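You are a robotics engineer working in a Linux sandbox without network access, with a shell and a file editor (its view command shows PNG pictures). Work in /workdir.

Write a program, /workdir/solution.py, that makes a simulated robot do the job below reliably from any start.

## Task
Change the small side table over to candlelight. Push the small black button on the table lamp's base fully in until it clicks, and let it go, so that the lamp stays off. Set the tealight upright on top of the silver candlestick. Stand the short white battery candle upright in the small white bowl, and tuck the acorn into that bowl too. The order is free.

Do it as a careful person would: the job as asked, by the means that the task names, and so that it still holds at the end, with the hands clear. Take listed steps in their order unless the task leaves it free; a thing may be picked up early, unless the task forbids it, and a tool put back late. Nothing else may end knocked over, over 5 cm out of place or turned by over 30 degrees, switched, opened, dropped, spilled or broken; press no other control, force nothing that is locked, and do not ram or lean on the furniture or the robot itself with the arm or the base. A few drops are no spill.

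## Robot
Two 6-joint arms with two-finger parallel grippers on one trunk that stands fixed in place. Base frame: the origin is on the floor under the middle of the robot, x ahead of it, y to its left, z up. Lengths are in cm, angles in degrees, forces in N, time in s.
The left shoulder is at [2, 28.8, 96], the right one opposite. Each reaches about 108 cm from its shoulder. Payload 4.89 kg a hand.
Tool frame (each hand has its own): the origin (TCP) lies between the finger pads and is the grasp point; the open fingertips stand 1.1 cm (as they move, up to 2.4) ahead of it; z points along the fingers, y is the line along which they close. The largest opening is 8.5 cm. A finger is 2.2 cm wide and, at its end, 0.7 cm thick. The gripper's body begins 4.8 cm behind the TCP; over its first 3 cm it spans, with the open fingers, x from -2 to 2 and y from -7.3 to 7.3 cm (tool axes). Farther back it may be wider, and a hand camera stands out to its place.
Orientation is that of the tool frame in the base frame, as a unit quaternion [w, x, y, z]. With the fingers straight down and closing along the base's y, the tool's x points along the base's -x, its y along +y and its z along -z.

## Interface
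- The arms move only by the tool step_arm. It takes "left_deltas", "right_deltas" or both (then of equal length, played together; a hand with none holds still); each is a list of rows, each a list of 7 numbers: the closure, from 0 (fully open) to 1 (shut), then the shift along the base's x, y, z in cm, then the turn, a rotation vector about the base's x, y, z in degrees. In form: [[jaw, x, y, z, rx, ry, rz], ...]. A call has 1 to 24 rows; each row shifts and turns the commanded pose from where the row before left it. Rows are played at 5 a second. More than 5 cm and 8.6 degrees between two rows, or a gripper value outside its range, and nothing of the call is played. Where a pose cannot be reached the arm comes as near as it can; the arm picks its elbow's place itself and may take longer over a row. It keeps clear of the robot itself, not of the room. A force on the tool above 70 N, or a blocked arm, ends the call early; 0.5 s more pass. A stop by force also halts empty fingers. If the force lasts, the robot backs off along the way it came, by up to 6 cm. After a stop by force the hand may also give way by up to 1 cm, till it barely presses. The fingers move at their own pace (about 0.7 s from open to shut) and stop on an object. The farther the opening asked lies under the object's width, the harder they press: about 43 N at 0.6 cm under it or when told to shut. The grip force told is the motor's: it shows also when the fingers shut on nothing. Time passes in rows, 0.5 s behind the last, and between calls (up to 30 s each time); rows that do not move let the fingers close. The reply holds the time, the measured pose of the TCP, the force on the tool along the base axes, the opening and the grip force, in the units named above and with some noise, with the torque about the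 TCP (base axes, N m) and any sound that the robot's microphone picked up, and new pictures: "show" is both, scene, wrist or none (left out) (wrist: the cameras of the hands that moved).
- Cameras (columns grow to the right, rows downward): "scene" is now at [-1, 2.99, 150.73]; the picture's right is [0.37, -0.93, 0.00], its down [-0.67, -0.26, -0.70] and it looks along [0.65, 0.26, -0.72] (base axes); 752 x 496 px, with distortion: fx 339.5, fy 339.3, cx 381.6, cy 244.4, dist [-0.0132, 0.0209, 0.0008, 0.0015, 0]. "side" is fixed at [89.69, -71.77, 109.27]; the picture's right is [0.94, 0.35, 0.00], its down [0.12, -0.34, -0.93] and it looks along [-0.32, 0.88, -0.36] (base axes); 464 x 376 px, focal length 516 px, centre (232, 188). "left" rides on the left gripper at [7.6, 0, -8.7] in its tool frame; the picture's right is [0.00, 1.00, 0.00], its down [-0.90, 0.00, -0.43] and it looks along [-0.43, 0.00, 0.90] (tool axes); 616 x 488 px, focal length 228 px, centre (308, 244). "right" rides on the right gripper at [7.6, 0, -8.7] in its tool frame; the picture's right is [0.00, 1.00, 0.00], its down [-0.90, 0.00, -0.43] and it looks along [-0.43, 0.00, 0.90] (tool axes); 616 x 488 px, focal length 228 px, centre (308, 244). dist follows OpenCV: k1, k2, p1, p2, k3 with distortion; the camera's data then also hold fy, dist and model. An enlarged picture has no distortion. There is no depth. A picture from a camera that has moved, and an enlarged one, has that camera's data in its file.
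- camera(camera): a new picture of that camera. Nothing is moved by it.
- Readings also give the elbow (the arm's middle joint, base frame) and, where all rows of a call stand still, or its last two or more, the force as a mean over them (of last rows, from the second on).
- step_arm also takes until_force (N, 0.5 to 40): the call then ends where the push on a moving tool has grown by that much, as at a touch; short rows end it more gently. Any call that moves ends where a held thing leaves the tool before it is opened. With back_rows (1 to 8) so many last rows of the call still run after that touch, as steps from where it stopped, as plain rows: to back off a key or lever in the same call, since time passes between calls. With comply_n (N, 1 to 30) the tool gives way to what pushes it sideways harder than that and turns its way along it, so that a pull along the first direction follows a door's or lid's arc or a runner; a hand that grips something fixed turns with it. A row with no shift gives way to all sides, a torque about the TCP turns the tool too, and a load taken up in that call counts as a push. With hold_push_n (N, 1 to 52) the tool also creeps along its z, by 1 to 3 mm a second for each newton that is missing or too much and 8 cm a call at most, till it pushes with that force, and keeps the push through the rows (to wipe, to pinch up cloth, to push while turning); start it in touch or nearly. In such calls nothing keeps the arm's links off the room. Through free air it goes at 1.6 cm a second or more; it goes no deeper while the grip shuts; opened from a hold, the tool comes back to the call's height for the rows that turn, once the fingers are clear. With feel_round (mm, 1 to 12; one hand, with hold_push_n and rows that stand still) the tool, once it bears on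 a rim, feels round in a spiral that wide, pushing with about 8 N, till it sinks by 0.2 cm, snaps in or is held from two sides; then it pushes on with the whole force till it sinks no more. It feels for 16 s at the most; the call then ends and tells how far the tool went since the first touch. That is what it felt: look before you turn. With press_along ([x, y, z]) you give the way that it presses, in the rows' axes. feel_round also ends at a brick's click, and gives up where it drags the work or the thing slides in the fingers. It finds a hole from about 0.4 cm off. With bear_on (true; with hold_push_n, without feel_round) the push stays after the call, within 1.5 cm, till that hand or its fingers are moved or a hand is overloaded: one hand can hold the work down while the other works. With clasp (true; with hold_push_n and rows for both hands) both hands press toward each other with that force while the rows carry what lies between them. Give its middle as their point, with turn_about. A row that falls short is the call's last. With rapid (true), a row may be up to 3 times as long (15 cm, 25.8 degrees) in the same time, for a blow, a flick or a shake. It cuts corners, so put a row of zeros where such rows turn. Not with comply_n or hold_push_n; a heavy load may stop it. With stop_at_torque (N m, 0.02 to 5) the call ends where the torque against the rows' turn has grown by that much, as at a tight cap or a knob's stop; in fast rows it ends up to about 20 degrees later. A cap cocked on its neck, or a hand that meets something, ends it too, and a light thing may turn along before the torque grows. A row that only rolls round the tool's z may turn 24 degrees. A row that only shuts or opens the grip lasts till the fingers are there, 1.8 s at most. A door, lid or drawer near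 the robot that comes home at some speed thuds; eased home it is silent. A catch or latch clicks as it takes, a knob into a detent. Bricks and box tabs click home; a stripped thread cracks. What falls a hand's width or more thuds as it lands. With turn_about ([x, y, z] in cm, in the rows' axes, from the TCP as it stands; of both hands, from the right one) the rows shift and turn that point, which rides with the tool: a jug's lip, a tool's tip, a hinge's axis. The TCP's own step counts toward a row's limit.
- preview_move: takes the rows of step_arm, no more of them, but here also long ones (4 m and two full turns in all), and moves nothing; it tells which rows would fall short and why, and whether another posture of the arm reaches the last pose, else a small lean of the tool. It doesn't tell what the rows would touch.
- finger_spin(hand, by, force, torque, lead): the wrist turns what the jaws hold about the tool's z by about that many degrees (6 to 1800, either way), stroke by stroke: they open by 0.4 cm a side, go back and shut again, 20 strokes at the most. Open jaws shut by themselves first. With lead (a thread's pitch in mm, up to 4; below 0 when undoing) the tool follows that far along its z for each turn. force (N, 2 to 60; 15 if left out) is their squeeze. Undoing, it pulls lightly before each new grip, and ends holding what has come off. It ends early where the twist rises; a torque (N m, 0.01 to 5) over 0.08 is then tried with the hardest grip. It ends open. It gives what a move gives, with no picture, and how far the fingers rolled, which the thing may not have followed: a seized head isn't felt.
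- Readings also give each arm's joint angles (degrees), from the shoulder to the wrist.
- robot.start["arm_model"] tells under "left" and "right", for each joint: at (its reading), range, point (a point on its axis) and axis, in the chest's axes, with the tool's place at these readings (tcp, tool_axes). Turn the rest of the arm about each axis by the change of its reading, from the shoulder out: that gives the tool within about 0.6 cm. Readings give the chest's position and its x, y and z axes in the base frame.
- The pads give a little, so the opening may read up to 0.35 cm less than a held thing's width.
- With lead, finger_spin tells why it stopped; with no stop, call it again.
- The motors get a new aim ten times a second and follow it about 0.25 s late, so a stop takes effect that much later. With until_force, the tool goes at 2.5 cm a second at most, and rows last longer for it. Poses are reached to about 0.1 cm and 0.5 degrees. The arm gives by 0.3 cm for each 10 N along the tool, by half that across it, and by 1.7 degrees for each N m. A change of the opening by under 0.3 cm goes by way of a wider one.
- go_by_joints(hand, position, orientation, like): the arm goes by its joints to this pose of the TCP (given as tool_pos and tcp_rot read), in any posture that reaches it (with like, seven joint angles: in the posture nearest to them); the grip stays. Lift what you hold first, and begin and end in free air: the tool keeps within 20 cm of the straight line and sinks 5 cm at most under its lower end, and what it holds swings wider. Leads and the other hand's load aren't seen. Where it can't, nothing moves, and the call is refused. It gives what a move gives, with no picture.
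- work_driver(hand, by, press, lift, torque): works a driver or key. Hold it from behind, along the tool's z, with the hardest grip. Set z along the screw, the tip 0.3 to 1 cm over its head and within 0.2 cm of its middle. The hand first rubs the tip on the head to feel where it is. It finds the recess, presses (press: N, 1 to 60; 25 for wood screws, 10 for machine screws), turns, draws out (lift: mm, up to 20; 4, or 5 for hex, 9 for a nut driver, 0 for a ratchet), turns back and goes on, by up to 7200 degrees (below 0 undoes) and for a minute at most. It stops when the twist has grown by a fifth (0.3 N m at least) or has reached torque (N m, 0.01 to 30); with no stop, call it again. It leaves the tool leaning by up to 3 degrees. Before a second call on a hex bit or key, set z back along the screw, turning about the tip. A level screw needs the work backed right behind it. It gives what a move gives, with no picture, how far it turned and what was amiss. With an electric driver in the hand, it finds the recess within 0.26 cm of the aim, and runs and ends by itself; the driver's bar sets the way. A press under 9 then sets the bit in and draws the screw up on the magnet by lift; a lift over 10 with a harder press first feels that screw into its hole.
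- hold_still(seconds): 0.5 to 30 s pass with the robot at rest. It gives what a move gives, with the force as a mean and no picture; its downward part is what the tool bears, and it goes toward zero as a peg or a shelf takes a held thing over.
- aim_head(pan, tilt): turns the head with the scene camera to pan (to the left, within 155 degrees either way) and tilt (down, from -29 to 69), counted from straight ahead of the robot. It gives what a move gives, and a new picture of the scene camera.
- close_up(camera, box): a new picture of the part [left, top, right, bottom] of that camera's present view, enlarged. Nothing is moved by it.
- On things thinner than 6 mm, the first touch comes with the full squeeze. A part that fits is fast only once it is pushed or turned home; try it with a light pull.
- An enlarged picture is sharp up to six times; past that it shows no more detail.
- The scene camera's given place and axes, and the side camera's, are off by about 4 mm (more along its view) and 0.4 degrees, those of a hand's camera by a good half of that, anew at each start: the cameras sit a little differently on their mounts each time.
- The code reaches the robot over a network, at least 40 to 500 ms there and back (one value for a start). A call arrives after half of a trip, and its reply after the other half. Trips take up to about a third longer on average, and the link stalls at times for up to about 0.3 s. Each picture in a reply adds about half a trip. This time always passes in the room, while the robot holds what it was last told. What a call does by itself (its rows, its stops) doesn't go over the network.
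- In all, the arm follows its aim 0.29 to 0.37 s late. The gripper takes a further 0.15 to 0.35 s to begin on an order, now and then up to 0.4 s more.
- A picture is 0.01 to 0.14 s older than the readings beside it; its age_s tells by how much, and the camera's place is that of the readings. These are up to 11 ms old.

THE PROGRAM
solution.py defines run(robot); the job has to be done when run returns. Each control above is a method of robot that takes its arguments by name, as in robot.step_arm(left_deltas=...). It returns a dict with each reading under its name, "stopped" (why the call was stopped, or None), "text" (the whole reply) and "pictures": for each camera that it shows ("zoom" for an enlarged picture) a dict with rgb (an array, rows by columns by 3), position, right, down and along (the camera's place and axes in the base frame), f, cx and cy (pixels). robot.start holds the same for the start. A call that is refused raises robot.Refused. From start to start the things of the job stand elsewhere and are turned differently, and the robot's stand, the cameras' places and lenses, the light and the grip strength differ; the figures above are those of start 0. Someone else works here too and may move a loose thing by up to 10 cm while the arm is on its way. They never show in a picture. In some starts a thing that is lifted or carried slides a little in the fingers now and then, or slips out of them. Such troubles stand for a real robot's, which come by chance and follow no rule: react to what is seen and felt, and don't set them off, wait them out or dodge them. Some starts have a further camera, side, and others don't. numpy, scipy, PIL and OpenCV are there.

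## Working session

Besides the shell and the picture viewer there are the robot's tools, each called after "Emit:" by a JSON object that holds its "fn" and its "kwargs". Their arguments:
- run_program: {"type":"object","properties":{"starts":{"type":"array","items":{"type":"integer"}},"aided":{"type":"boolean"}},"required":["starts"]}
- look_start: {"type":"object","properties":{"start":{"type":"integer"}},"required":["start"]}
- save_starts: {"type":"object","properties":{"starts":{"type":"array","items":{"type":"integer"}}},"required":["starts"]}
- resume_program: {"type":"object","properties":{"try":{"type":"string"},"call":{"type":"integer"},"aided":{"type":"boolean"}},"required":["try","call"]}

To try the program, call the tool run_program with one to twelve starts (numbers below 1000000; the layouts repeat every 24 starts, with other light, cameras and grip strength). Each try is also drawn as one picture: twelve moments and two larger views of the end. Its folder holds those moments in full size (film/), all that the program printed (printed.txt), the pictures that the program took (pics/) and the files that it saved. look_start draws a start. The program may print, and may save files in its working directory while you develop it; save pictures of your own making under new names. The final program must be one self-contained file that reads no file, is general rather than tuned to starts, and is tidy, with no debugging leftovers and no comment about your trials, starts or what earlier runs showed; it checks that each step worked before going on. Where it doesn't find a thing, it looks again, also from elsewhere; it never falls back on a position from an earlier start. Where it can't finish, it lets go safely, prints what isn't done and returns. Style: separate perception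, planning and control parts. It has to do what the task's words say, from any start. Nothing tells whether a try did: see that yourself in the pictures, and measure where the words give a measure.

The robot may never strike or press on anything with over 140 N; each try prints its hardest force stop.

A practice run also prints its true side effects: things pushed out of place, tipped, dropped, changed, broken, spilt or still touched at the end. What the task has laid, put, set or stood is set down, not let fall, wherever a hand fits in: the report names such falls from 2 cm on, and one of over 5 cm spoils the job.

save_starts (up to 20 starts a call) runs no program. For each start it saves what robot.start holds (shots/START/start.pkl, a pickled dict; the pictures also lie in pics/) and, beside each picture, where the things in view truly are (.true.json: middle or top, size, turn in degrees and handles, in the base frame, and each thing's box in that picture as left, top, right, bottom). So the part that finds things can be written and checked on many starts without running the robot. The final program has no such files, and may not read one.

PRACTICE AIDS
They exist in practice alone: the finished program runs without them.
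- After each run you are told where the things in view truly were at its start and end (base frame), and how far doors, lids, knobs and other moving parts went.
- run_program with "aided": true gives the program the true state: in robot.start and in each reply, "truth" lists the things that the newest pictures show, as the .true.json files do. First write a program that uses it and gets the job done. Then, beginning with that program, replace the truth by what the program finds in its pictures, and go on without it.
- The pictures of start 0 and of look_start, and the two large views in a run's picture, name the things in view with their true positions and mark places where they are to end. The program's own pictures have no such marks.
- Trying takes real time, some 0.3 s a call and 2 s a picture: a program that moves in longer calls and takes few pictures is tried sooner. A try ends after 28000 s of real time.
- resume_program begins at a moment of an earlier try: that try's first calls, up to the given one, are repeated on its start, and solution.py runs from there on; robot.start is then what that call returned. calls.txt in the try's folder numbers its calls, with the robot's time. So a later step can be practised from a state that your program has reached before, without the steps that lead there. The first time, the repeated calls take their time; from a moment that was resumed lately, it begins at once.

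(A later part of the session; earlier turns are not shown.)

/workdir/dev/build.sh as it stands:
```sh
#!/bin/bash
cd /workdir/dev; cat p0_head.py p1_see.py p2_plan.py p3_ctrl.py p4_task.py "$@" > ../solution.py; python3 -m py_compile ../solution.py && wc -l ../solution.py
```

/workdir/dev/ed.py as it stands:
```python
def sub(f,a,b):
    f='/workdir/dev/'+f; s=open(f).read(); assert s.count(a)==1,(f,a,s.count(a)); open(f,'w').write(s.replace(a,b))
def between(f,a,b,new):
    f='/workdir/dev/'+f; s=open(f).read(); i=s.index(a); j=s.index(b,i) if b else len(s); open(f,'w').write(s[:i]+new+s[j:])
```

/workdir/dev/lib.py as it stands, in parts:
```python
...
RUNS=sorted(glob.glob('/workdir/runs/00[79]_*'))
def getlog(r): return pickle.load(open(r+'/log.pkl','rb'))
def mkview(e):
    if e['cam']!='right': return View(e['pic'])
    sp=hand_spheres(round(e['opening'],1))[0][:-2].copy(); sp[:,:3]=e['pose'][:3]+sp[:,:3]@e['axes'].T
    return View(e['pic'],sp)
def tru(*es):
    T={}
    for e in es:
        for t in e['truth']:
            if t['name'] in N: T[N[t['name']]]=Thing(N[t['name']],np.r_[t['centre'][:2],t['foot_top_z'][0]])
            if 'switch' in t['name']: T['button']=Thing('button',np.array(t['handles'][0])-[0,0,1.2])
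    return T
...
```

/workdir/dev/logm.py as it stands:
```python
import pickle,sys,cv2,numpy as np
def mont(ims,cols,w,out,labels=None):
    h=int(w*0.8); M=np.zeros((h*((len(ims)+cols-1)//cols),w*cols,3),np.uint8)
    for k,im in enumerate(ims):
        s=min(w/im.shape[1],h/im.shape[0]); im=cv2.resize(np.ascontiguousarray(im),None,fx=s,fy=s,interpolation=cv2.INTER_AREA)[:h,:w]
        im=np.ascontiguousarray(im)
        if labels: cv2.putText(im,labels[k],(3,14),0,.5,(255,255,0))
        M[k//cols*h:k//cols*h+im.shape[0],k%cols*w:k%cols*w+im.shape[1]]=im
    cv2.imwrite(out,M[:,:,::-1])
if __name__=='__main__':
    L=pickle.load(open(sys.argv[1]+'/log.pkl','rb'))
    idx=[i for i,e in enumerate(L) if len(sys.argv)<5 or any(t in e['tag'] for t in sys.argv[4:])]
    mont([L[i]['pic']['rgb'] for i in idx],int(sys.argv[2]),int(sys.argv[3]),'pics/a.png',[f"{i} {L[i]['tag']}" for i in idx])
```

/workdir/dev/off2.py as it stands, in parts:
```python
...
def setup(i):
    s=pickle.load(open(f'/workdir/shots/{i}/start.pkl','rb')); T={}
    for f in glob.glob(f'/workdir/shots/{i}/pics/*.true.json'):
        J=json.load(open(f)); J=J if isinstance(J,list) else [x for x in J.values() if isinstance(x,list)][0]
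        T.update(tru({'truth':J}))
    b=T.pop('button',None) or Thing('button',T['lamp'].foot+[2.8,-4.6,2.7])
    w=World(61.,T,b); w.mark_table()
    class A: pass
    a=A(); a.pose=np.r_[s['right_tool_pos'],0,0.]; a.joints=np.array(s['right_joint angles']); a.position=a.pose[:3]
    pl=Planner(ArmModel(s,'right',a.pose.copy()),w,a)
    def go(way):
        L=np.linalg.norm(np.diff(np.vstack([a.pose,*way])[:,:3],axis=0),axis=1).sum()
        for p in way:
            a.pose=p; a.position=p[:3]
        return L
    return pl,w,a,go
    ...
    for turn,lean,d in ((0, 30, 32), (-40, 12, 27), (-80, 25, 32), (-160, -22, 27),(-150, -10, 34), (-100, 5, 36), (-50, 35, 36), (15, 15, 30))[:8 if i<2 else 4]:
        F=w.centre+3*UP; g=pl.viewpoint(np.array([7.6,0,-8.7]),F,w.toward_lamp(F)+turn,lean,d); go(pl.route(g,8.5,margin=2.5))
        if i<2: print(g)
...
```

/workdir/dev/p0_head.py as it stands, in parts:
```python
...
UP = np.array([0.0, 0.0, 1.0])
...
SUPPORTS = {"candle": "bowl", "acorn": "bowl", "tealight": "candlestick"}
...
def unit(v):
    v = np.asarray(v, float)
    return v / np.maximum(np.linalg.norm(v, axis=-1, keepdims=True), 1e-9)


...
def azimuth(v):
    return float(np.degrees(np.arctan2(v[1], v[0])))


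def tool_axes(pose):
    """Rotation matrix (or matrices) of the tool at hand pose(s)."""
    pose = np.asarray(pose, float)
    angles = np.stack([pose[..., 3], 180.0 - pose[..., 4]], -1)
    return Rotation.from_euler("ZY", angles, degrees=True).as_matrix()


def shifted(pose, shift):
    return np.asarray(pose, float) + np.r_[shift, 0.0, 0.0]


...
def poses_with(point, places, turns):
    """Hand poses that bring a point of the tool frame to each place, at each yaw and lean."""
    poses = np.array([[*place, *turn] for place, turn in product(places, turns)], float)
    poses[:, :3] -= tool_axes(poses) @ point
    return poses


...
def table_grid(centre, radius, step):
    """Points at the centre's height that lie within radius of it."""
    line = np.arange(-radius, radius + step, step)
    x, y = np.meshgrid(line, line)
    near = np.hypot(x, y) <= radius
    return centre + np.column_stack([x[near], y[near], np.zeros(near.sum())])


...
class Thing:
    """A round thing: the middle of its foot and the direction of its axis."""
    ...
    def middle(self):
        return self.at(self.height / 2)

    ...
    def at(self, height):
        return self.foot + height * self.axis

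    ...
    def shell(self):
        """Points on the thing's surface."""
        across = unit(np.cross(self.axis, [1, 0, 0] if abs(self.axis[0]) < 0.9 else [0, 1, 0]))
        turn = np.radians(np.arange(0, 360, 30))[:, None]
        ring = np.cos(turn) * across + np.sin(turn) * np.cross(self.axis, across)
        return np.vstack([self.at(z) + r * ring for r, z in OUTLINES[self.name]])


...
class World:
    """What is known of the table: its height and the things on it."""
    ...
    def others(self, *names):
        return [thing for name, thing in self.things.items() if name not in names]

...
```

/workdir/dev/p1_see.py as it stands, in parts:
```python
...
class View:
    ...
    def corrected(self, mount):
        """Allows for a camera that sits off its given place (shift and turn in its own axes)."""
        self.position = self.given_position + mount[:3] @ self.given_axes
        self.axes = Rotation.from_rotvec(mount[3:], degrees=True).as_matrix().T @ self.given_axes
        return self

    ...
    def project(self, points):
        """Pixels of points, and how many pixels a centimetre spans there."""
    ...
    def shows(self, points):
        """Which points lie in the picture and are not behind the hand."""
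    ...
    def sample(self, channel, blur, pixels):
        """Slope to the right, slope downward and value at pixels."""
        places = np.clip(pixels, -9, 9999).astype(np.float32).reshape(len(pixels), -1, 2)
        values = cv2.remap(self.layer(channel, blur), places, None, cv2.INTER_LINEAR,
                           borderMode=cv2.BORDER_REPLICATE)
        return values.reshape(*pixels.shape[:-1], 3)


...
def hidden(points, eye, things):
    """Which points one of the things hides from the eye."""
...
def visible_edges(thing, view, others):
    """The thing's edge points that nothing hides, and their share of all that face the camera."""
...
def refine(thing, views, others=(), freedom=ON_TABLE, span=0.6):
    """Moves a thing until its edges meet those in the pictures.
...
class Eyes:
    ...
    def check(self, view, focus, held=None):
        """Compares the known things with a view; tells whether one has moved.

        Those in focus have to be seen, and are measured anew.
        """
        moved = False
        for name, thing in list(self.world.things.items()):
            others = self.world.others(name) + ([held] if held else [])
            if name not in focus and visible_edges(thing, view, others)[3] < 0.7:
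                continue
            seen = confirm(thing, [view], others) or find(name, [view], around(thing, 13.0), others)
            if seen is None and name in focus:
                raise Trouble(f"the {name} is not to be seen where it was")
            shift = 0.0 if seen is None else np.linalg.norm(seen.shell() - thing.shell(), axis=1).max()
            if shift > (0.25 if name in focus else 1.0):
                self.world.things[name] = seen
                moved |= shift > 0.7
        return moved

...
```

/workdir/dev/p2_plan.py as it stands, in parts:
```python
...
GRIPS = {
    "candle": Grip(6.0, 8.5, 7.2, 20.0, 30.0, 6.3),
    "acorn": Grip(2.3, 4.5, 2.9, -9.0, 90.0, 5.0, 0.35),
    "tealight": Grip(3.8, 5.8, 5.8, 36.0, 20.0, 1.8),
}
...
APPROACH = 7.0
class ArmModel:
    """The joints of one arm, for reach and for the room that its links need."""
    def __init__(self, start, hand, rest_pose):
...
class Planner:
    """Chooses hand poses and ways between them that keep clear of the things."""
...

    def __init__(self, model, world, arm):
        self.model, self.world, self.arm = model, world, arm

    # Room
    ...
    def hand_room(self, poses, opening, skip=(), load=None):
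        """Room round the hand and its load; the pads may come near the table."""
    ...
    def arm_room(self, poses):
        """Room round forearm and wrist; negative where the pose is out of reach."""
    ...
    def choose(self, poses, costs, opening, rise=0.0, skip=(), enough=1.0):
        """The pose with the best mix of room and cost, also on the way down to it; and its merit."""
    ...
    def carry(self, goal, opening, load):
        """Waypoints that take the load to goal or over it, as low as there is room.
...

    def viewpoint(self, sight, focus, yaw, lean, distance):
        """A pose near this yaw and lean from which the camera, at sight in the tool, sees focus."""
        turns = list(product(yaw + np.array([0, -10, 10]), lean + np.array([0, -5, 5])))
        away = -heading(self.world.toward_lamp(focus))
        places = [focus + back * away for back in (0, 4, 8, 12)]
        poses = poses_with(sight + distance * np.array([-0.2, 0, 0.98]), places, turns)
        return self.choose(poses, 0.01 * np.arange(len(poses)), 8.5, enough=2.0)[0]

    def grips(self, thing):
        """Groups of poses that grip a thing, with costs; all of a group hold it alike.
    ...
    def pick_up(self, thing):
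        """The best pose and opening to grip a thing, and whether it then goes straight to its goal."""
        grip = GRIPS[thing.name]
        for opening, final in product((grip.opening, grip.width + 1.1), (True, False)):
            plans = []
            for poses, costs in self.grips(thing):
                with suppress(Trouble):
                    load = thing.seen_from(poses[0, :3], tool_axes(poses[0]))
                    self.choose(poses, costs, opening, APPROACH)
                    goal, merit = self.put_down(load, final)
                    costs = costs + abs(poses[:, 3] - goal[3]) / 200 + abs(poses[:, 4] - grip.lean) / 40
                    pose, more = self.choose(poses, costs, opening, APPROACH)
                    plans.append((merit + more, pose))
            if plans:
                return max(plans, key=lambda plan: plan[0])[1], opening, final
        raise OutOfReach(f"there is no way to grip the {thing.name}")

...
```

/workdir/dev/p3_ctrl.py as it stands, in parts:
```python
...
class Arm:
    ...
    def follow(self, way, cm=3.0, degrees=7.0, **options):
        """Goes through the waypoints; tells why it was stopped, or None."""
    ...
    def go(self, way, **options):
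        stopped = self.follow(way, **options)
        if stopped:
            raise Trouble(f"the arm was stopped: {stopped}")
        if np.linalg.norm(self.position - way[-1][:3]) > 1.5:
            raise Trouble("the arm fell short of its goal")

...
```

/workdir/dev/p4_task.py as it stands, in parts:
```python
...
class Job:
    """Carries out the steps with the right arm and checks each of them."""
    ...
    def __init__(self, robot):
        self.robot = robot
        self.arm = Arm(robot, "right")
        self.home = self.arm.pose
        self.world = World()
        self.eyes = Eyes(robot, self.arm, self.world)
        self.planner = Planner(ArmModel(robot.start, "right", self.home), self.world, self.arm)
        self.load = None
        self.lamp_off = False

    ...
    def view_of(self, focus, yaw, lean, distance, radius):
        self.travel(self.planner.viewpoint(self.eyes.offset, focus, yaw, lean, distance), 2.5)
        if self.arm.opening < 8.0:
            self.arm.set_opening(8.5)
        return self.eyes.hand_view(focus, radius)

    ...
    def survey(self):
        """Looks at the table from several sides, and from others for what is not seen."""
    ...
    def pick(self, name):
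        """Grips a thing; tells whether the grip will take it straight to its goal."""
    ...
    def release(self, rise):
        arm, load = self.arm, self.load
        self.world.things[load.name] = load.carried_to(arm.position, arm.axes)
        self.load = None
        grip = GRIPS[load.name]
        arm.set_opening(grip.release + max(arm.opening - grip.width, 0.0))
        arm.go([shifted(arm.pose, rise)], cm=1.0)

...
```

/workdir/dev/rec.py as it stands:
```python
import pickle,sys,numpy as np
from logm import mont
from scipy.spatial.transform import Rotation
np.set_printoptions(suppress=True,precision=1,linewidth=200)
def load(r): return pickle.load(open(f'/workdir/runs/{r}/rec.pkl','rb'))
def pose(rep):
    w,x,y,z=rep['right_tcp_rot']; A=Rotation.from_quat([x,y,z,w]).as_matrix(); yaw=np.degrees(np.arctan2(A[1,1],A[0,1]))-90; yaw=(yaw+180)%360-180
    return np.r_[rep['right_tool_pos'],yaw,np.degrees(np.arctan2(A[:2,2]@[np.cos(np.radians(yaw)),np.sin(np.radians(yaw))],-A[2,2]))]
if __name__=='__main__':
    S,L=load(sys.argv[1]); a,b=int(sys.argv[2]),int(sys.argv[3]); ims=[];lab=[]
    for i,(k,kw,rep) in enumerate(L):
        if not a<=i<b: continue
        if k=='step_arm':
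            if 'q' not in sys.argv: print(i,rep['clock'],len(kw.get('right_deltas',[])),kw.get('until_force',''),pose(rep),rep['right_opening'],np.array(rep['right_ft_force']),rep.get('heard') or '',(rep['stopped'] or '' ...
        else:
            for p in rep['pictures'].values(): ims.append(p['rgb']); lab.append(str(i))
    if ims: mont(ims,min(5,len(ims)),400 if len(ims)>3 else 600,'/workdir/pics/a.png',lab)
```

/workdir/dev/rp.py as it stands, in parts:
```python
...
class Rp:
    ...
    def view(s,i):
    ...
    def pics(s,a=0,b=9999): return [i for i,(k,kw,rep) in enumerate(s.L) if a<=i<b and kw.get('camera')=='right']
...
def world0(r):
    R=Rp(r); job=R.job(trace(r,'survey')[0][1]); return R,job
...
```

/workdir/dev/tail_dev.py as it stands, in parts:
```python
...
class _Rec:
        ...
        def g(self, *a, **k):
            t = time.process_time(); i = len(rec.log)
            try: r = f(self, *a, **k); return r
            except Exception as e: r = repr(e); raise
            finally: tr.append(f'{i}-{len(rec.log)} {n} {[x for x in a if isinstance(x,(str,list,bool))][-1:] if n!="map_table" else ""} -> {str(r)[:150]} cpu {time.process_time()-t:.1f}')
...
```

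```bash
cd /workdir/dev; cat > tail_lay.py <<'E'


_survey = Job.survey
def _sv(self):
    _survey(self)
    print('survey', {n: (t.middle.round(1).tolist(), round(t.tilt), round(azimuth(t.axis))) for n, t in self.world.things.items() if n in SUPPORTS},
          [(t['name'][:5], t['centre'], t.get('tilt')) for t in self.arm.reply.get('truth', []) if t.get('tilt', 0) > 8])
Job.survey = _sv
def _lay(job, name, l0, l1, spot, yaw):
    pl, arm = job.planner, job.arm
    poses = [p for p, c in pl.grips(job.world.things[name]) if abs(p[0, 4] - l0) < 1][0]
    pose, _ = pl.choose(poses, abs(poses[:, 3] - 90) / 200, GRIPS[name].opening, APPROACH)
    pl.pick_up = lambda t: ([pl.choose(p, abs(p[:, 3] - 90) / 200, GRIPS[name].opening, APPROACH)[0] for p, c in pl.grips(t) if abs(p[0, 4] - l0) < 1][0], GRIPS[name].opening, False)
    job.pick(name); del pl.pick_up
    load = job.load
    goal = poses_with(load.middle, [spot + [0, 0, job.world.level]], [(yaw, l1)])[0]
    goal[2] = job.world.level - (load.shell() @ tool_axes(goal)[2]).min() + 0.3
    while pl.hand_room(goal, GRIPS[name].release)[0] < 0.3 or pl.arm_room(goal)[0] < -3: goal[2] += 0.2
    arm.go(pl.carry(shifted(goal, 2 * UP), arm.opening, load), cm=1.2)
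    arm.follow([goal], cm=0.4, until_force=3)
    job.release(5 * UP)
_mark = World.mark_table
_jobs = []
_init = Job.__init__
def _i(self, robot): _init(self, robot); _jobs.append(self)
Job.__init__ = _i
def _m(self):
    _mark(self); job = _jobs[0]
    for a in LAY: _lay(job, *a)
    for a in LAY: self.things[a[0]] = Thing(a[0], np.r_[self.things[a[0]].middle[:2], self.level])
    job.survey()
World.mark_table = _m
E
echo 'LAY=[("tealight",45,-75,np.array([75.,6,0]),-90)]' > m.py; ./build.sh tail_dev.py tail_lay.py m.py
```

```text
1550 ../solution.py
```

Emit:
{"fn": "run_program", "kwargs": {"starts": [15], "aided": true}}

```text
start 15: the program ran to its end; ended at 32 s after 12 calls; force stops 0; side effects: none; picture: runs/018_start15/film.png
truly, at the start (base frame, cm): table lamp switch middle [76.9, 19.4, 64.3], slid to -0.0 (shut 0.0, open 0.3); tealight middle [76.3, -4.4, 61.8], turned -134.0 degrees; candlestick middle [64.0, 10.5, 68.0], turned 0.0 degrees; short battery candle middle [84.0, -5.0, 65.9], turned 0.0 degrees; acorn bowl top [65.0, -2.0, 61.4], turned 0.0 degrees; acorn middle [82.0, 3.0, 62.5], turned 0.0 degrees; small bowl middle [65.0, -2.0, 63.5], turned 0.0 degrees; table lamp middle [74.1, 24.0, 94.3], turned 0.0 degrees
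truly, at the end (base frame, cm): table lamp switch middle [76.9, 19.4, 64.3], slid to -0.0 (shut 0.0, open 0.3); tealight middle [76.3, -4.4, 61.8], turned -134.0 degrees; candlestick middle [64.0, 10.5, 68.0], turned 0.0 degrees; short battery candle middle [84.0, -5.0, 65.9], turned 0.0 degrees; acorn bowl top [65.0, -2.0, 61.4], turned 0.0 degrees; acorn middle [82.0, 3.0, 62.5], turned 0.0 degrees; small bowl middle [65.0, -2.0, 63.5], turned 0.0 degrees; table lamp middle [74.1, 24.0, 94.3], turned 0.0 degrees
truly, parts that move: table lamp switch slides from 0 (shut) to 3 (open) mm: -0 at the start, -0 to -0 on the way, -0 at the end
survey {'candle': ([84.0, -5.0, 66.0], 0, 0), 'tealight': ([76.3, -4.5, 61.9], 0, 0), 'acorn': ([82.0, 3.0, 62.6], 0, 0)} []
Stopped: there is no room for the hand
Not done: the candle does not stand in the bowl; the acorn is not in the bowl; the tealight does not stand on the candlestick; the lamp is not off
```

```bash
cd /workdir/dev; echo 'LAY=[("tealight",45,-45,np.array([75.,6,0]),-90),("candle",36,-54,np.array([78.,-3,0]),-100)]' > m.py; ./build.sh tail_dev.py tail_lay.py m.py
```

```text
1550 ../solution.py
```

Emit:
{"fn": "run_program", "kwargs": {"starts": [16], "aided": true}}

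```text
start 16: the program ran to its end; ended at 32 s after 12 calls; force stops 0; side effects: none; picture: runs/019_start16/film.png
truly, at the start (base frame, cm): table lamp switch middle [76.9, 19.4, 64.3], slid to -0.0 (shut 0.0, open 0.3); tealight middle [75.6, -3.7, 61.8], turned 9.0 degrees; candlestick middle [64.0, 10.5, 68.0], turned 0.0 degrees; short battery candle middle [84.0, -5.0, 65.9], turned 0.0 degrees; acorn bowl top [65.0, -2.0, 61.4], turned 0.0 degrees; acorn middle [82.0, 3.0, 62.5], turned 0.0 degrees; small bowl middle [65.0, -2.0, 63.5], turned 0.0 degrees; table lamp middle [74.1, 24.0, 94.3], turned 0.0 degrees
truly, at the end (base frame, cm): table lamp switch middle [76.9, 19.4, 64.3], slid to -0.0 (shut 0.0, open 0.3); tealight middle [75.6, -3.7, 61.8], turned 9.0 degrees; candlestick middle [64.0, 10.5, 68.0], turned 0.0 degrees; short battery candle middle [84.0, -5.0, 65.9], turned 0.0 degrees; acorn bowl top [65.0, -2.0, 61.4], turned 0.0 degrees; acorn middle [82.0, 3.0, 62.5], turned 0.0 degrees; small bowl middle [65.0, -2.0, 63.5], turned 0.0 degrees; table lamp middle [74.1, 24.0, 94.3], turned 0.0 degrees
truly, parts that move: table lamp switch slides from 0 (shut) to 3 (open) mm: -0 at the start, -0 to -0 on the way, -0 at the end
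survey {'candle': ([84.0, -5.1, 66.0], 0, 0), 'tealight': ([75.6, -3.8, 61.9], 0, 0), 'acorn': ([82.0, 3.0, 62.6], 0, 0)} []
Stopped: there is no room for the hand
Not done: the candle does not stand in the bowl; the acorn is not in the bowl; the tealight does not stand on the candlestick; the lamp is not off
```

```bash
cd /workdir/dev; echo 'LAY=[("tealight",36,-84,np.array([75.,6,0]),-90)]' > m.py; ./build.sh tail_dev.py tail_lay.py m.py
```

```text
1550 ../solution.py
```

Emit:
{"fn": "run_program", "kwargs": {"starts": [15], "aided": true}}

```text
start 15: the program ran to its end; ended at 43 s after 17 calls; force stops 0; side effects: none; picture: runs/020_start15/film.png
truly, at the start (base frame, cm): table lamp switch middle [76.9, 19.4, 64.3], slid to -0.0 (shut 0.0, open 0.3); tealight middle [76.3, -4.4, 61.8], turned -134.0 degrees; candlestick middle [64.0, 10.5, 68.0], turned 0.0 degrees; short battery candle middle [84.0, -5.0, 65.9], turned 0.0 degrees; acorn bowl top [65.0, -2.0, 61.4], turned 0.0 degrees; acorn middle [82.0, 3.0, 62.5], turned 0.0 degrees; small bowl middle [65.0, -2.0, 63.5], turned 0.0 degrees; table lamp middle [74.1, 24.0, 94.3], turned 0.0 degrees
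truly, at the end (base frame, cm): table lamp switch middle [76.9, 19.4, 64.3], slid to -0.0 (shut 0.0, open 0.3); tealight middle [76.3, -4.4, 61.8], turned -134.0 degrees; candlestick middle [64.0, 10.5, 68.0], turned 0.0 degrees; short battery candle middle [84.0, -5.0, 65.9], turned 0.0 degrees; acorn bowl top [65.0, -2.0, 61.4], turned 0.0 degrees; acorn middle [82.0, 3.0, 62.5], turned 0.0 degrees; small bowl middle [65.0, -2.0, 63.5], turned 0.0 degrees; table lamp middle [74.1, 24.0, 94.3], turned 0.0 degrees
truly, parts that move: table lamp switch slides from 0 (shut) to 3 (open) mm: -0 at the start, -0 to -0 on the way, -0 at the end
survey {'candle': ([84.0, -5.0, 66.0], 0, 0), 'tealight': ([76.3, -4.5, 61.9], 0, 0), 'acorn': ([82.1, 3.0, 62.6], 0, 0)} []
Stopped: the tealight is not to be seen where it was
Not done: the candle does not stand in the bowl; the acorn is not in the bowl; the tealight does not stand on the candlestick; the lamp is not off
```

```bash
cd /workdir/dev; echo 'LAY=[("tealight",36,-54,np.array([75.,9,0]),-90),("candle",36,-54,np.array([77.,-1,0]),-90)]' > m.py; ./build.sh tail_dev.py tail_lay.py m.py
```

```text
1550 ../solution.py
```

Emit:
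{"fn": "run_program", "kwargs": {"starts": [16], "aided": true}}

```text
start 16: the program ran to its end; ended at 47 s after 17 calls; force stops 0; side effects: none; picture: runs/021_start16/film.png
truly, at the start (base frame, cm): table lamp switch middle [76.9, 19.4, 64.3], slid to -0.0 (shut 0.0, open 0.3); tealight middle [75.6, -3.7, 61.8], turned 9.0 degrees; candlestick middle [64.0, 10.5, 68.0], turned 0.0 degrees; short battery candle middle [84.0, -5.0, 65.9], turned 0.0 degrees; acorn bowl top [65.0, -2.0, 61.4], turned 0.0 degrees; acorn middle [82.0, 3.0, 62.5], turned 0.0 degrees; small bowl middle [65.0, -2.0, 63.5], turned 0.0 degrees; table lamp middle [74.1, 24.0, 94.3], turned 0.0 degrees
truly, at the end (base frame, cm): table lamp switch middle [76.9, 19.4, 64.3], slid to -0.0 (shut 0.0, open 0.3); tealight middle [75.6, -3.7, 61.8], turned 9.0 degrees; candlestick middle [64.0, 10.5, 68.0], turned 0.0 degrees; short battery candle middle [84.0, -5.0, 65.9], turned 0.0 degrees; acorn bowl top [65.0, -2.0, 61.4], turned 0.0 degrees; acorn middle [82.0, 3.0, 62.5], turned 0.0 degrees; small bowl middle [65.0, -2.0, 63.5], turned 0.0 degrees; table lamp middle [74.1, 24.0, 94.3], turned 0.0 degrees
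truly, parts that move: table lamp switch slides from 0 (shut) to 3 (open) mm: -0 at the start, -0 to -0 on the way, -0 at the end
survey {'candle': ([84.0, -5.0, 66.0], 0, 0), 'acorn': ([82.0, 3.0, 62.6], 0, 0), 'tealight': ([75.6, -3.7, 61.9], 0, 0)} []
Stopped: the tealight is not to be seen where it was
Not done: the candle does not stand in the bowl; the acorn is not in the bowl; the tealight does not stand on the candlestick; the lamp is not off
```

```bash
cd /workdir; python3 dev/rec.py 020_start15 11 17; cp pics/a.png pics/b.png; python3 dev/rec.py 021_start16 11 17; python3 -c "
import cv2,numpy as np
cv2.imwrite('pics/a.png',np.hstack([cv2.imread('pics/b.png'),cv2.imread('pics/a.png')]))"
```

```text
11 31.4 14  [ 75.8  -4.4  70.9 -10.   35.5] 8.51 [ 0.4  0.3 -0.1]  
12 33.4 4  [75.8 -4.4 70.8 -9.9 35.7] 5.8 [-0.4  0.7  0.9]  
14 37.5 7 5 [ 75.7  -4.2  63.8 -10.   36.1] 5.86 [ 0.4 -0.2 -0.5]  
16 43.0 19  [ 67.7 -27.7  97.6   0.2   0.3] 5.86 [-0.2  0.  -0.5]  
11 35.2 18  [74.7 -3.4 71.  -9.8 36. ] 8.52 [-0.1  0.3  0.1]  
12 37.3 4  [74.7 -3.4 71.  -9.8 36. ] 5.8 [ 0.5 -0.5  0. ]  
14 41.5 8 5 [ 75.2  -3.5  63.9 -10.4  35.9] 5.8 [ 0.5  0.  -0.3]  
16 46.5 16  [ 59.  -19.1  89.8   0.2  -0. ] 5.85 [-0.2  0.2  0.7]  
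```

View /workdir/pics/a.png

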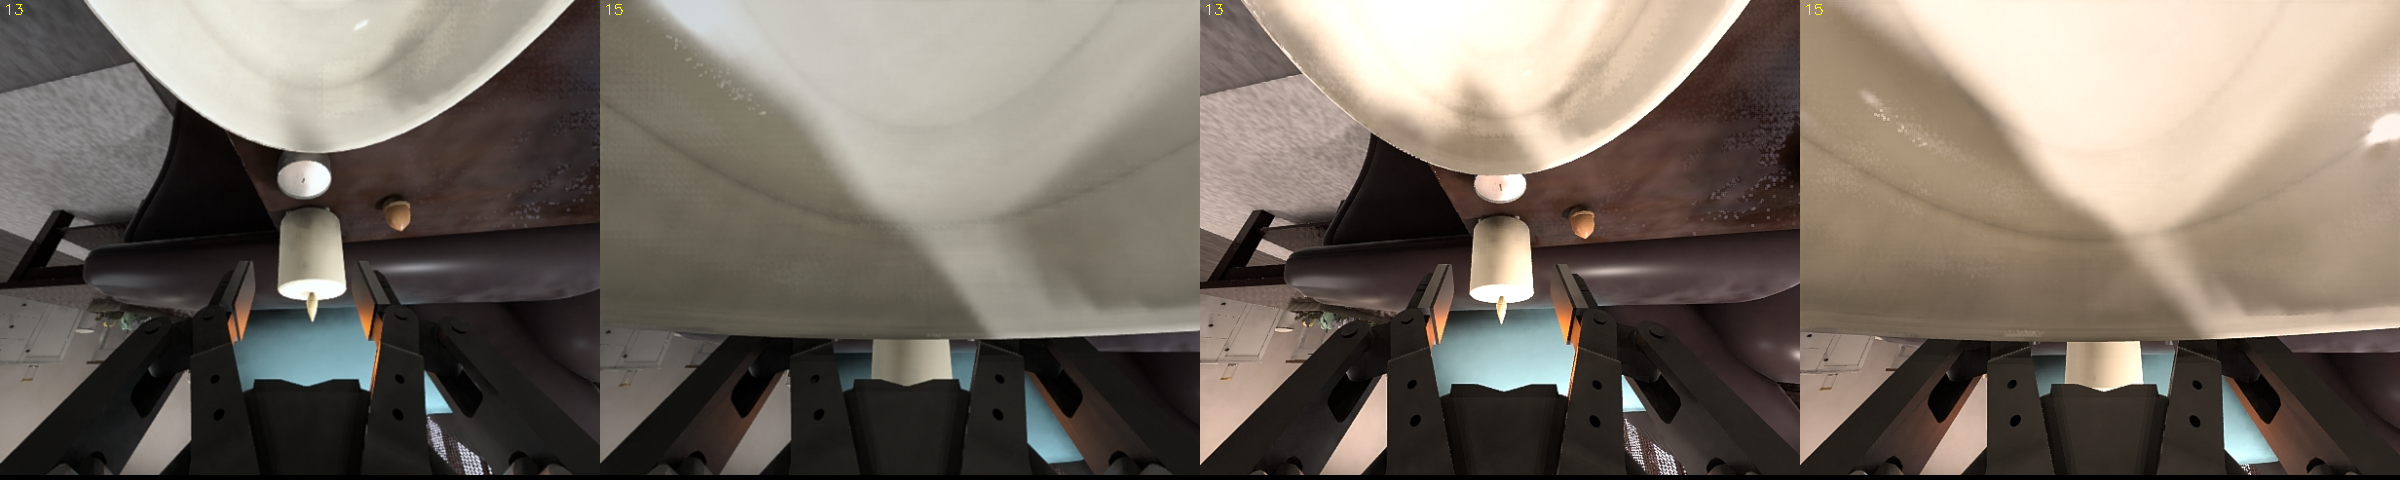

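```bash
cd /workdir/dev; python3 - <<'E'
from ed import *
sub('p2_plan.py','''    def __init__(self, model, world, arm):
        self.model, self.world, self.arm = model, world, arm
''','''    def __init__(self, model, world, arm, camera):
        self.model, self.world, self.arm, self.camera = model, world, arm, camera
''')
sub('p2_plan.py','''    def viewpoint(self, sight, focus, yaw, lean, distance):
        """A pose near this yaw and lean from which the camera, at sight in the tool, sees focus."""''','''    def viewpoint(self, focus, yaw, lean, distance):
        """A pose near this yaw and lean from which the hand camera sees focus."""''')
sub('p2_plan.py','poses_with(sight + distance','poses_with(self.camera + distance')
sub('p2_plan.py','''                    costs = costs + abs(poses[:, 3] - goal[3]) / 200 + abs(poses[:, 4] - grip.lean) / 40
''','''                    cameras = poses[:, :3] + tool_axes(poses) @ self.camera
                    costs = (costs + abs(poses[:, 3] - goal[3]) / 200 + abs(poses[:, 4] - grip.lean) / 40
                             + hidden(cameras, thing.middle, self.world.others(thing.name)))
''')
sub('p4_task.py','self.planner.viewpoint(self.eyes.offset, focus,','self.planner.viewpoint(focus,')
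sub('p4_task.py','''        self.planner = Planner(ArmModel(robot.start, "right", self.home), self.world, self.arm)
''','''        model = ArmModel(robot.start, "right", self.home)
        self.planner = Planner(model, self.world, self.arm, self.eyes.offset)
''')
sub('p1_see.py','''            if name not in focus and visible_edges(thing, view, others)[3] < 0.7:
''','''            if visible_edges(thing, view, others)[3] < (0.3 if name in focus else 0.7):
''')
sub('p1_see.py','Those in focus have to be seen, and are measured anew.','Those in focus have to be seen unless they are hidden, and are measured anew.')
s=open('off2.py').read().replace("a.pose.copy()),w,a)","a.pose.copy()),w,a,np.array([7.6,0,-8.7]))").replace("viewpoint(np.array([7.6,0,-8.7]),F","viewpoint(F"); open('off2.py','w').write(s)
E
echo 'LAY=[("tealight",36,-84,np.array([75.,6,0]),-90)]' > m.py; ./build.sh tail_dev.py tail_lay.py m.py
```

```text
1553 ../solution.py
```

Emit:
{"fn": "run_program", "kwargs": {"starts": [15], "aided": true}}

```text
start 15: the simulator could not run this start; take another
```

```bash
cd /workdir/dev; echo 'LAY=[("tealight",36,-54,np.array([75.,9,0]),-90),("candle",36,-54,np.array([77.,-1,0]),-90)]' > m.py; ./build.sh tail_dev.py tail_lay.py m.py
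```

```text
1553 ../solution.py
```

Emit:
{"fn": "run_program", "kwargs": {"starts": [16], "aided": true}}

```text
start 16: the program ran to its end; ended at 483 s after 130 calls; force stops 0; side effects: led short tipped; tealight tipped; picture: runs/023_start16/film.png
truly, at the start (base frame, cm): table lamp switch middle [76.9, 19.4, 64.3], slid to -0.0 (shut 0.0, open 0.3); tealight middle [75.6, -3.7, 61.8], turned 9.0 degrees; candlestick middle [64.0, 10.5, 68.0], turned 0.0 degrees; short battery candle middle [84.0, -5.0, 65.9], turned 0.0 degrees; acorn bowl top [65.0, -2.0, 61.4], turned 0.0 degrees; acorn middle [82.0, 3.0, 62.5], turned 0.0 degrees; small bowl middle [65.0, -2.0, 63.5], turned 0.0 degrees; table lamp middle [74.1, 24.0, 94.3], turned 0.0 degrees
truly, at the end (base frame, cm): table lamp switch middle [76.9, 19.4, 64.3], slid to -0.0 (shut 0.0, open 0.3); tealight middle [74.3, 6.4, 61.8], turned 140.0 degrees; candlestick middle [64.0, 10.5, 68.0], turned 0.0 degrees; short battery candle middle [77.8, -2.6, 64.0], turned 178.0 degrees; acorn bowl top [65.0, -2.0, 61.4], turned 0.0 degrees; acorn middle [82.0, 3.0, 62.5], turned 0.0 degrees; small bowl middle [65.0, -2.0, 63.5], turned 0.0 degrees; table lamp middle [74.1, 24.0, 94.3], turned 0.0 degrees
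truly, parts that move: table lamp switch slides from 0 (shut) to 3 (open) mm: -0 at the start, -0 to 2.8 on the way, -0 at the end; slide switch under the short battery candle slides from 0 (shut) to 5 (open) mm: 5 at the start, 5 to 5 on the way, 5 at the end
survey {'candle': ([84.0, -5.1, 66.0], 0, 0), 'acorn': ([82.0, 2.9, 62.6], 0, 0), 'tealight': ([75.6, -3.8, 61.9], 0, 0)} []
survey {'acorn': ([82.0, 3.0, 62.6], 0, 0), 'tealight': ([74.3, 6.1, 61.9], 0, 0), 'candle': ([77.1, 1.5, 64.0], 90, 80)} [('teali', [74.3, 6.2, 61.8], 180), ('short', [76.7, -0.4, 64.0], 90)]
Trouble with the candle: no free way for the hand
survey {} [('teali', [74.3, 6.4, 61.8], 180), ('short', [78.8, -1.4, 64.0], 90)]
survey {'tealight': ([74.3, 6.3, 61.9], 0, 0), 'acorn': ([82.0, 2.9, 62.6], 0, 0), 'candle': ([80.9, -2.9, 64.0], 90, 80)} [('teali', [74.3, 6.4, 61.8], 180), ('short', [80.9, -2.9, 64.0], 90)]
Trouble with the candle: no free way for the hand
survey {} [('teali', [74.3, 6.4, 61.8], 180), ('short', [77.5, -2.3, 64.0], 90)]
survey {'tealight': ([74.3, 6.2, 61.9], 0, 0), 'candle': ([77.9, -0.7, 64.0], 90, 88), 'acorn': ([82.0, 3.0, 62.6], 0, 0)} [('teali', [74.3, 6.4, 61.8], 180), ('short', [77.8, -2.6, 64.0], 90)]
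Not done: the candle does not stand in the bowl; the acorn is not in the bowl; the tealight does not stand on the candlestick
```

```bash
cd /workdir; sed -n 12,60p runs/023_start16/trace.txt | cut -c1-150; python3 dev/rec.py 023_start16 44 82
```

```text
39-49 survey [] -> None cpu 42.5
49-49 pick_up [] -> (array([76.83,  0.29, 64.04, 59.58, 10.  ]), 8.5, False) cpu 1.0
53-53 check [['candle']] -> False cpu 0.0
55-55 check [['candle']] -> False cpu 0.1
49-57 pick ['candle'] -> False cpu 1.5
60-60 check [[]] -> False cpu 0.1
62-62 check [[]] -> False cpu 0.1
62-66 lower [] -> True cpu 0.0
57-68 put [False] -> None cpu 1.2
68-68 pick_up [] -> (array([78.47, -2.54, 64.02, 59.98, 10.  ]), 8.5, False) cpu 2.6
68-68 pick ['candle'] -> Trouble('no free way for the hand') cpu 5.0
68-68 let_go [] -> None cpu 0.0
68-68 survey [] -> None cpu 14.3
78-78 map_table  -> ['candle'] cpu 36.1
86-86 map_table  -> [] cpu 37.1
68-86 survey [] -> None cpu 78.5
86-86 pick_up [] -> (array([81.08, -1.87, 64.04, 79.55, 20.  ]), 8.5, False) cpu 3.6
89-89 check [['candle']] -> False cpu 0.1
91-91 check [['candle']] -> False cpu 0.0
86-93 pick ['candle'] -> False cpu 4.3
96-96 check [[]] -> False cpu 0.1
96-100 lower [] -> True cpu 0.0
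93-102 put [False] -> None cpu 0.5
102-102 pick_up [] -> (array([77.75, -4.69, 64.28, 90.14, 45.  ]), 8.5, True) cpu 1.8
102-102 pick ['candle'] -> Trouble('no free way for the hand') cpu 4.5
102-102 let_go [] -> None cpu 0.0
102-102 survey [] -> None cpu 14.1
112-112 map_table  -> ['candle', 'acorn'] cpu 62.4
118-118 map_table  -> [] cpu 27.2
102-118 survey [] -> None cpu 94.8
118-119 shade_brightness [] -> 255.0 cpu 0.0
119-128 press_button [] -> None cpu 0.8
128-129 shade_brightness [] -> 96.66666666666667 cpu 0.0
129-129 let_go [] -> None cpu 0.0
45 124.6 5  [62.7  0.4 84.3 15.5 30. ] 8.5 [ 0.4  0.  -0.8]  
47 130.1 20  [ 75.1  -0.8  79.6 -74.2 -22. ] 8.5 [-0.6 -0.5 -0.1]  
49 166.1 24  [77.  -2.2 71.2 59.7  9.9] 8.5 [ 0.5  0.  -0.4]  
50 167.1 1  [77.   0.2 70.9 59.7  9.9] 8.5 [0.2 0.2 0.6]  
51 168.7 4  [77.   0.2 70.9 59.7 10. ] 8.5 [ 0.   0.7 -0.3]  
53 172.8 7 5 [77.   0.5 64.  59.7 10. ] 8.5 [ 0.7 -0.7  0.4]  
55 174.4 1  [76.9  0.3 64.1 59.2 10. ] 8.5 [ 0.1 -0.1  0.3]  
56 176.6 4  [76.9  0.3 64.2 59.3 10. ] 6.27 [0.  0.1 2.2]  
57 182.6 24  [ 81.9  -4.   65.6 -22.2  10.1] 6.27 [-0.1 -1.  -1.5]  
58 186.4 15  [  84.5   -4.1   66.2 -120.3    9.9] 6.27 [-0.8 -0.4 -1.4]  
60 189.7 8  [  78.8   -2.3   66.  -119.9   17. ] 6.27 [-0.1  0.  -1.4]  
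62 191.3 1  [  78.9   -2.    65.9 -120.    15.9] 6.27 [-0.2  0.4 -0.9]  
63 192.3 1  [  78.9   -2.1   66.2 -119.9   15.5] 6.27 [ 0.1  1.  -0.4]  
64 193.5 2 4 [  78.8   -2.    65.8 -120.    15.9] 6.27 [ 0.4  0.1 -1.2]  
65 196.3 12 2.5 [  78.8   -2.    64.2 -120.    15.9] 6.15 [0.1 0.3 0.9]  stopped in row 10 (right hand): the force on the tool changed by as much as was asked; the
66 198.5 4  [  78.8   -2.    64.2 -120.    15.5] 7.35 [ 0.  -0.2 -0.2]  
67 199.8 2  [  78.8   -1.9   66.1 -120.    15.9] 7.35 [-0.8  0.8 -0.3]  
68 225.1 24  [70.3 -7.  77.4 -4.  24.7] 7.35 [-0.3  0.3 -1.2]  
69 228.2 11  [63.   1.6 84.4 63.9 30. ] 7.35 [0.5 0.5 0.2]  
70 230.3 4  [63.1  1.5 84.3 63.9 30. ] 8.52 [-0.5  0.5 -1.5]  
72 233.0 7  [61.  -0.4 81.7 24.  12.1] 8.52 [-0.2  0.4 -0.8]  
74 235.8 7  [ 54.4   6.5  84.3 -16.   30. ] 8.52 [0.4 0.5 0.2]  
76 241.3 20  [ 67.    1.1  79.  -95.9 -26.9] 8.52 [0.1 0.8 0.4]  
78 274.1 8  [ 73.2  -6.5  87.4 -68.2 -15. ] 8.52 [0.7 0.2 0.1]  
80 278.4 13  [66.  -2.6 90.4 -8.5  9.5] 8.52 [-0.4 -0.2 -0.2]  
```

View /workdir/pics/a.png

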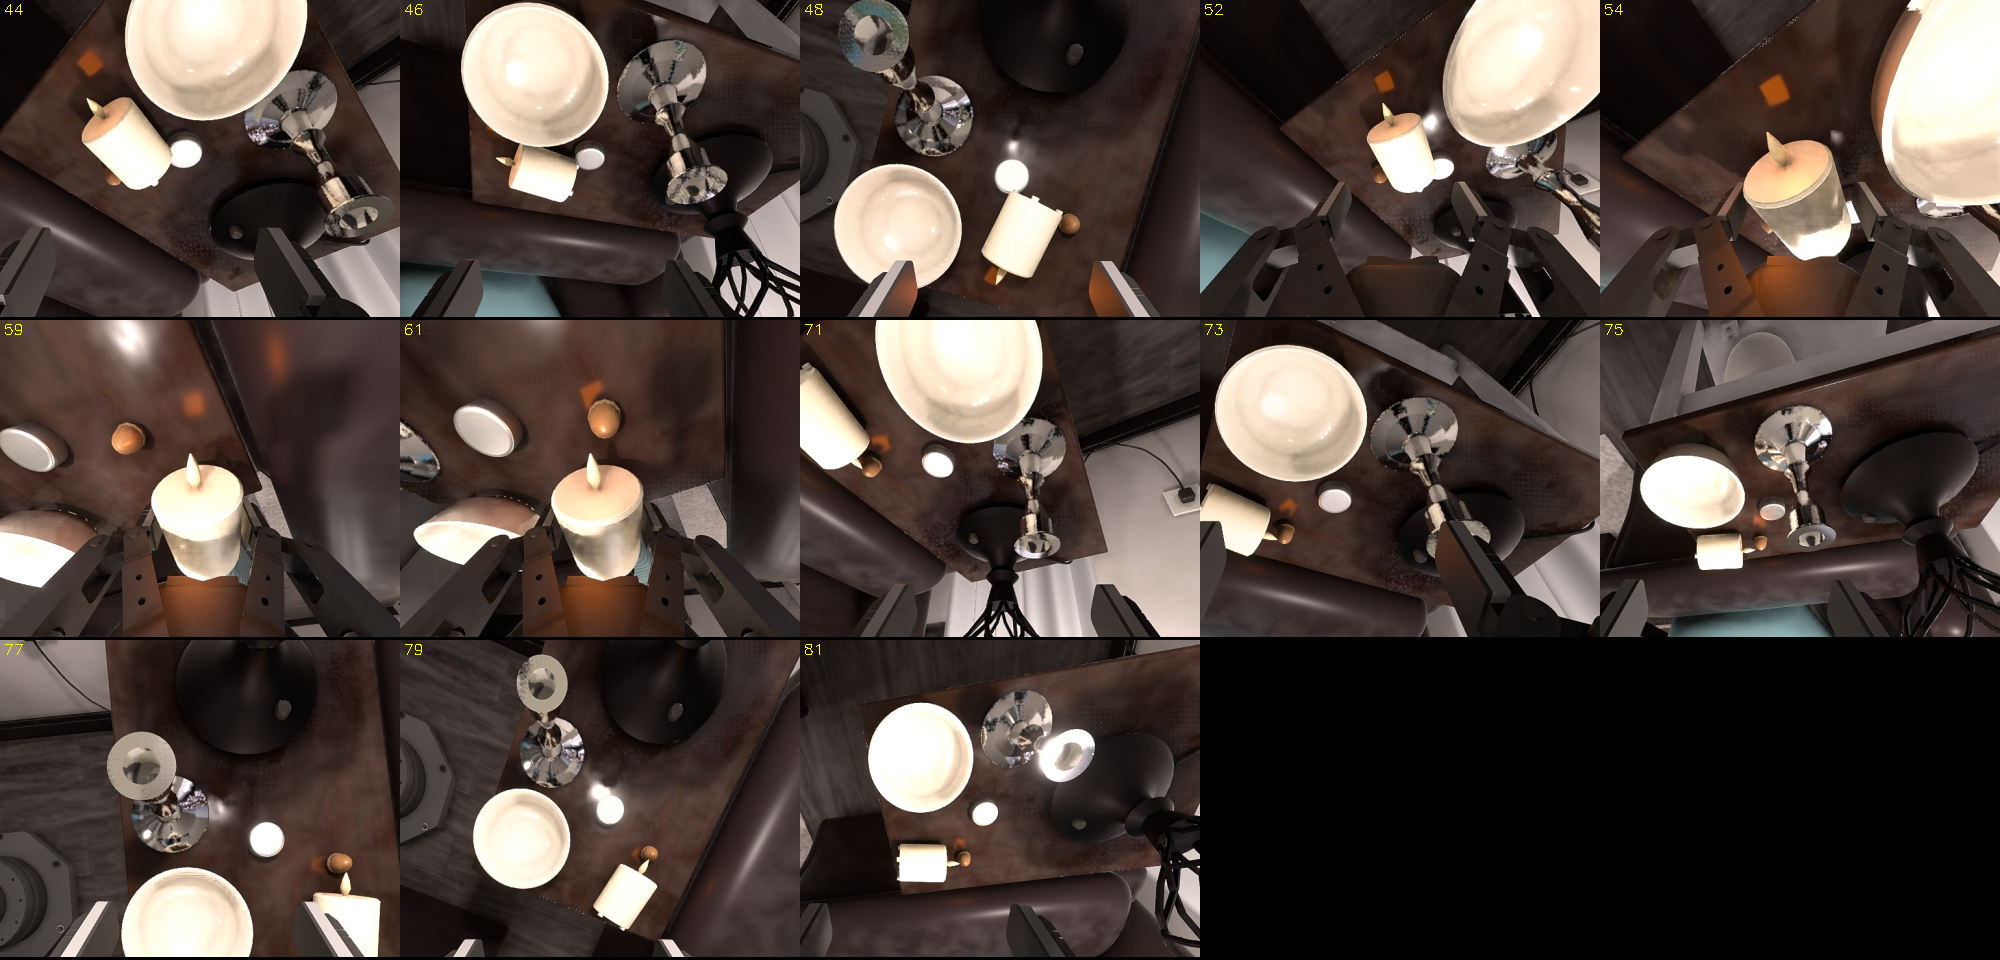

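```bash
cd /workdir/dev; cat > t8.py <<'E'
from rp import *
M=pickle.load(open('mounts.pkl','rb'))
def wick(t,v,others):
    across=unit(np.cross(t.axis,v.position-t.foot)); g=table_grid(np.zeros(3),0.55,0.04)
    pts=t.at(1.85)+g[:,:1]*across+g[:,1:2]*np.cross(t.axis,across)
    if not v.shows(pts).all() or hidden(pts[::40],v.position,others).any(): return None
    px,s=v.project(pts); val=v.sample('light',1.0,px[None])[0,:,2]
    return round(float(np.median(val)-val.min()),2),int(s.mean())
rows=[]; ims=[]
def crop(v,t):
    p,s=v.project(t.at(1.7)); h=2.4*s; k=160/(2*h); o=p-h
    return cv2.warpAffine(v.rgb,np.array([[k,0,-o[0]*k],[0,k,-o[1]*k]]),(160,128+32),flags=cv2.INTER_CUBIC)
for r in RUNS:
    L=getlog(r); out=[]
    for e in L:
        if e['tag'] in('survey','above tealight','at tealight'):
            T=tru(e)
            if 'tealight' in T:
                v=mkview(e).corrected(M[r]); w=wick(T['tealight'],v,[t for n,t in T.items() if n not in('tealight','button')]); out.append(w and w[0])
                if w and w[0]<.06 and len(ims)<10: ims.append(crop(v,T['tealight']))
    print(out)
R,job=world0('023_start16'); t=Thing('tealight',np.array([74.3,6.3,61]))
out=[]
for i in R.pics(68,118):
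    v=R.view(i); s=refine(t,[v]); w=wick(s,v,job.world.others('tealight','candle','acorn')); out.append(w)
    if w and len(ims)<24: ims.append(crop(v,s))
print(out); mont(ims,12,160,'/workdir/pics/a.png')
E
python3 t8.py
```

```text
[0.21, 0.21, 0.18, 0.07, 0.17, 0.4]
[0.4, 0.36, 0.23, 0.17, 0.21, 0.39]
[0.37, 0.28, 0.18, 0.12, 0.24, 0.41]
[0.31, 0.23, 0.18, 0.09, 0.24, 0.43]
[0.41, 0.34, 0.27, 0.09, 0.19, 0.37]
[0.46, 0.45, 0.45, 0.2, 0.3, 0.6]
[0.25, 0.2, 0.19, 0.08, 0.25, 0.27]
[0.61, 0.64, 0.64, 0.21, 0.34, 0.58]
[0.33, 0.26, 0.18, 0.01, 0.22, 0.38]
[0.27, 0.24, 0.17, 0.1, 0.16, 0.32]
[0.35, 0.3, 0.24, 0.12, 0.23, None, 0.22, 0.3]
[0.69, 0.52, 0.43, 0.18, 0.3, 0.56]
[(0.0, 12), (0.03, 13), (0.01, 10), (0.0, 14), (0.0, 11), (0.0, 10), (0.02, 10), (0.0, 13), (0.0, 10), None, (0.05, 21), (0.01, 12), (0.03, 13), (0.03, 10), (0.0, 14), (0.0, 11), (0.02, 10), (0.0, 13)]
```

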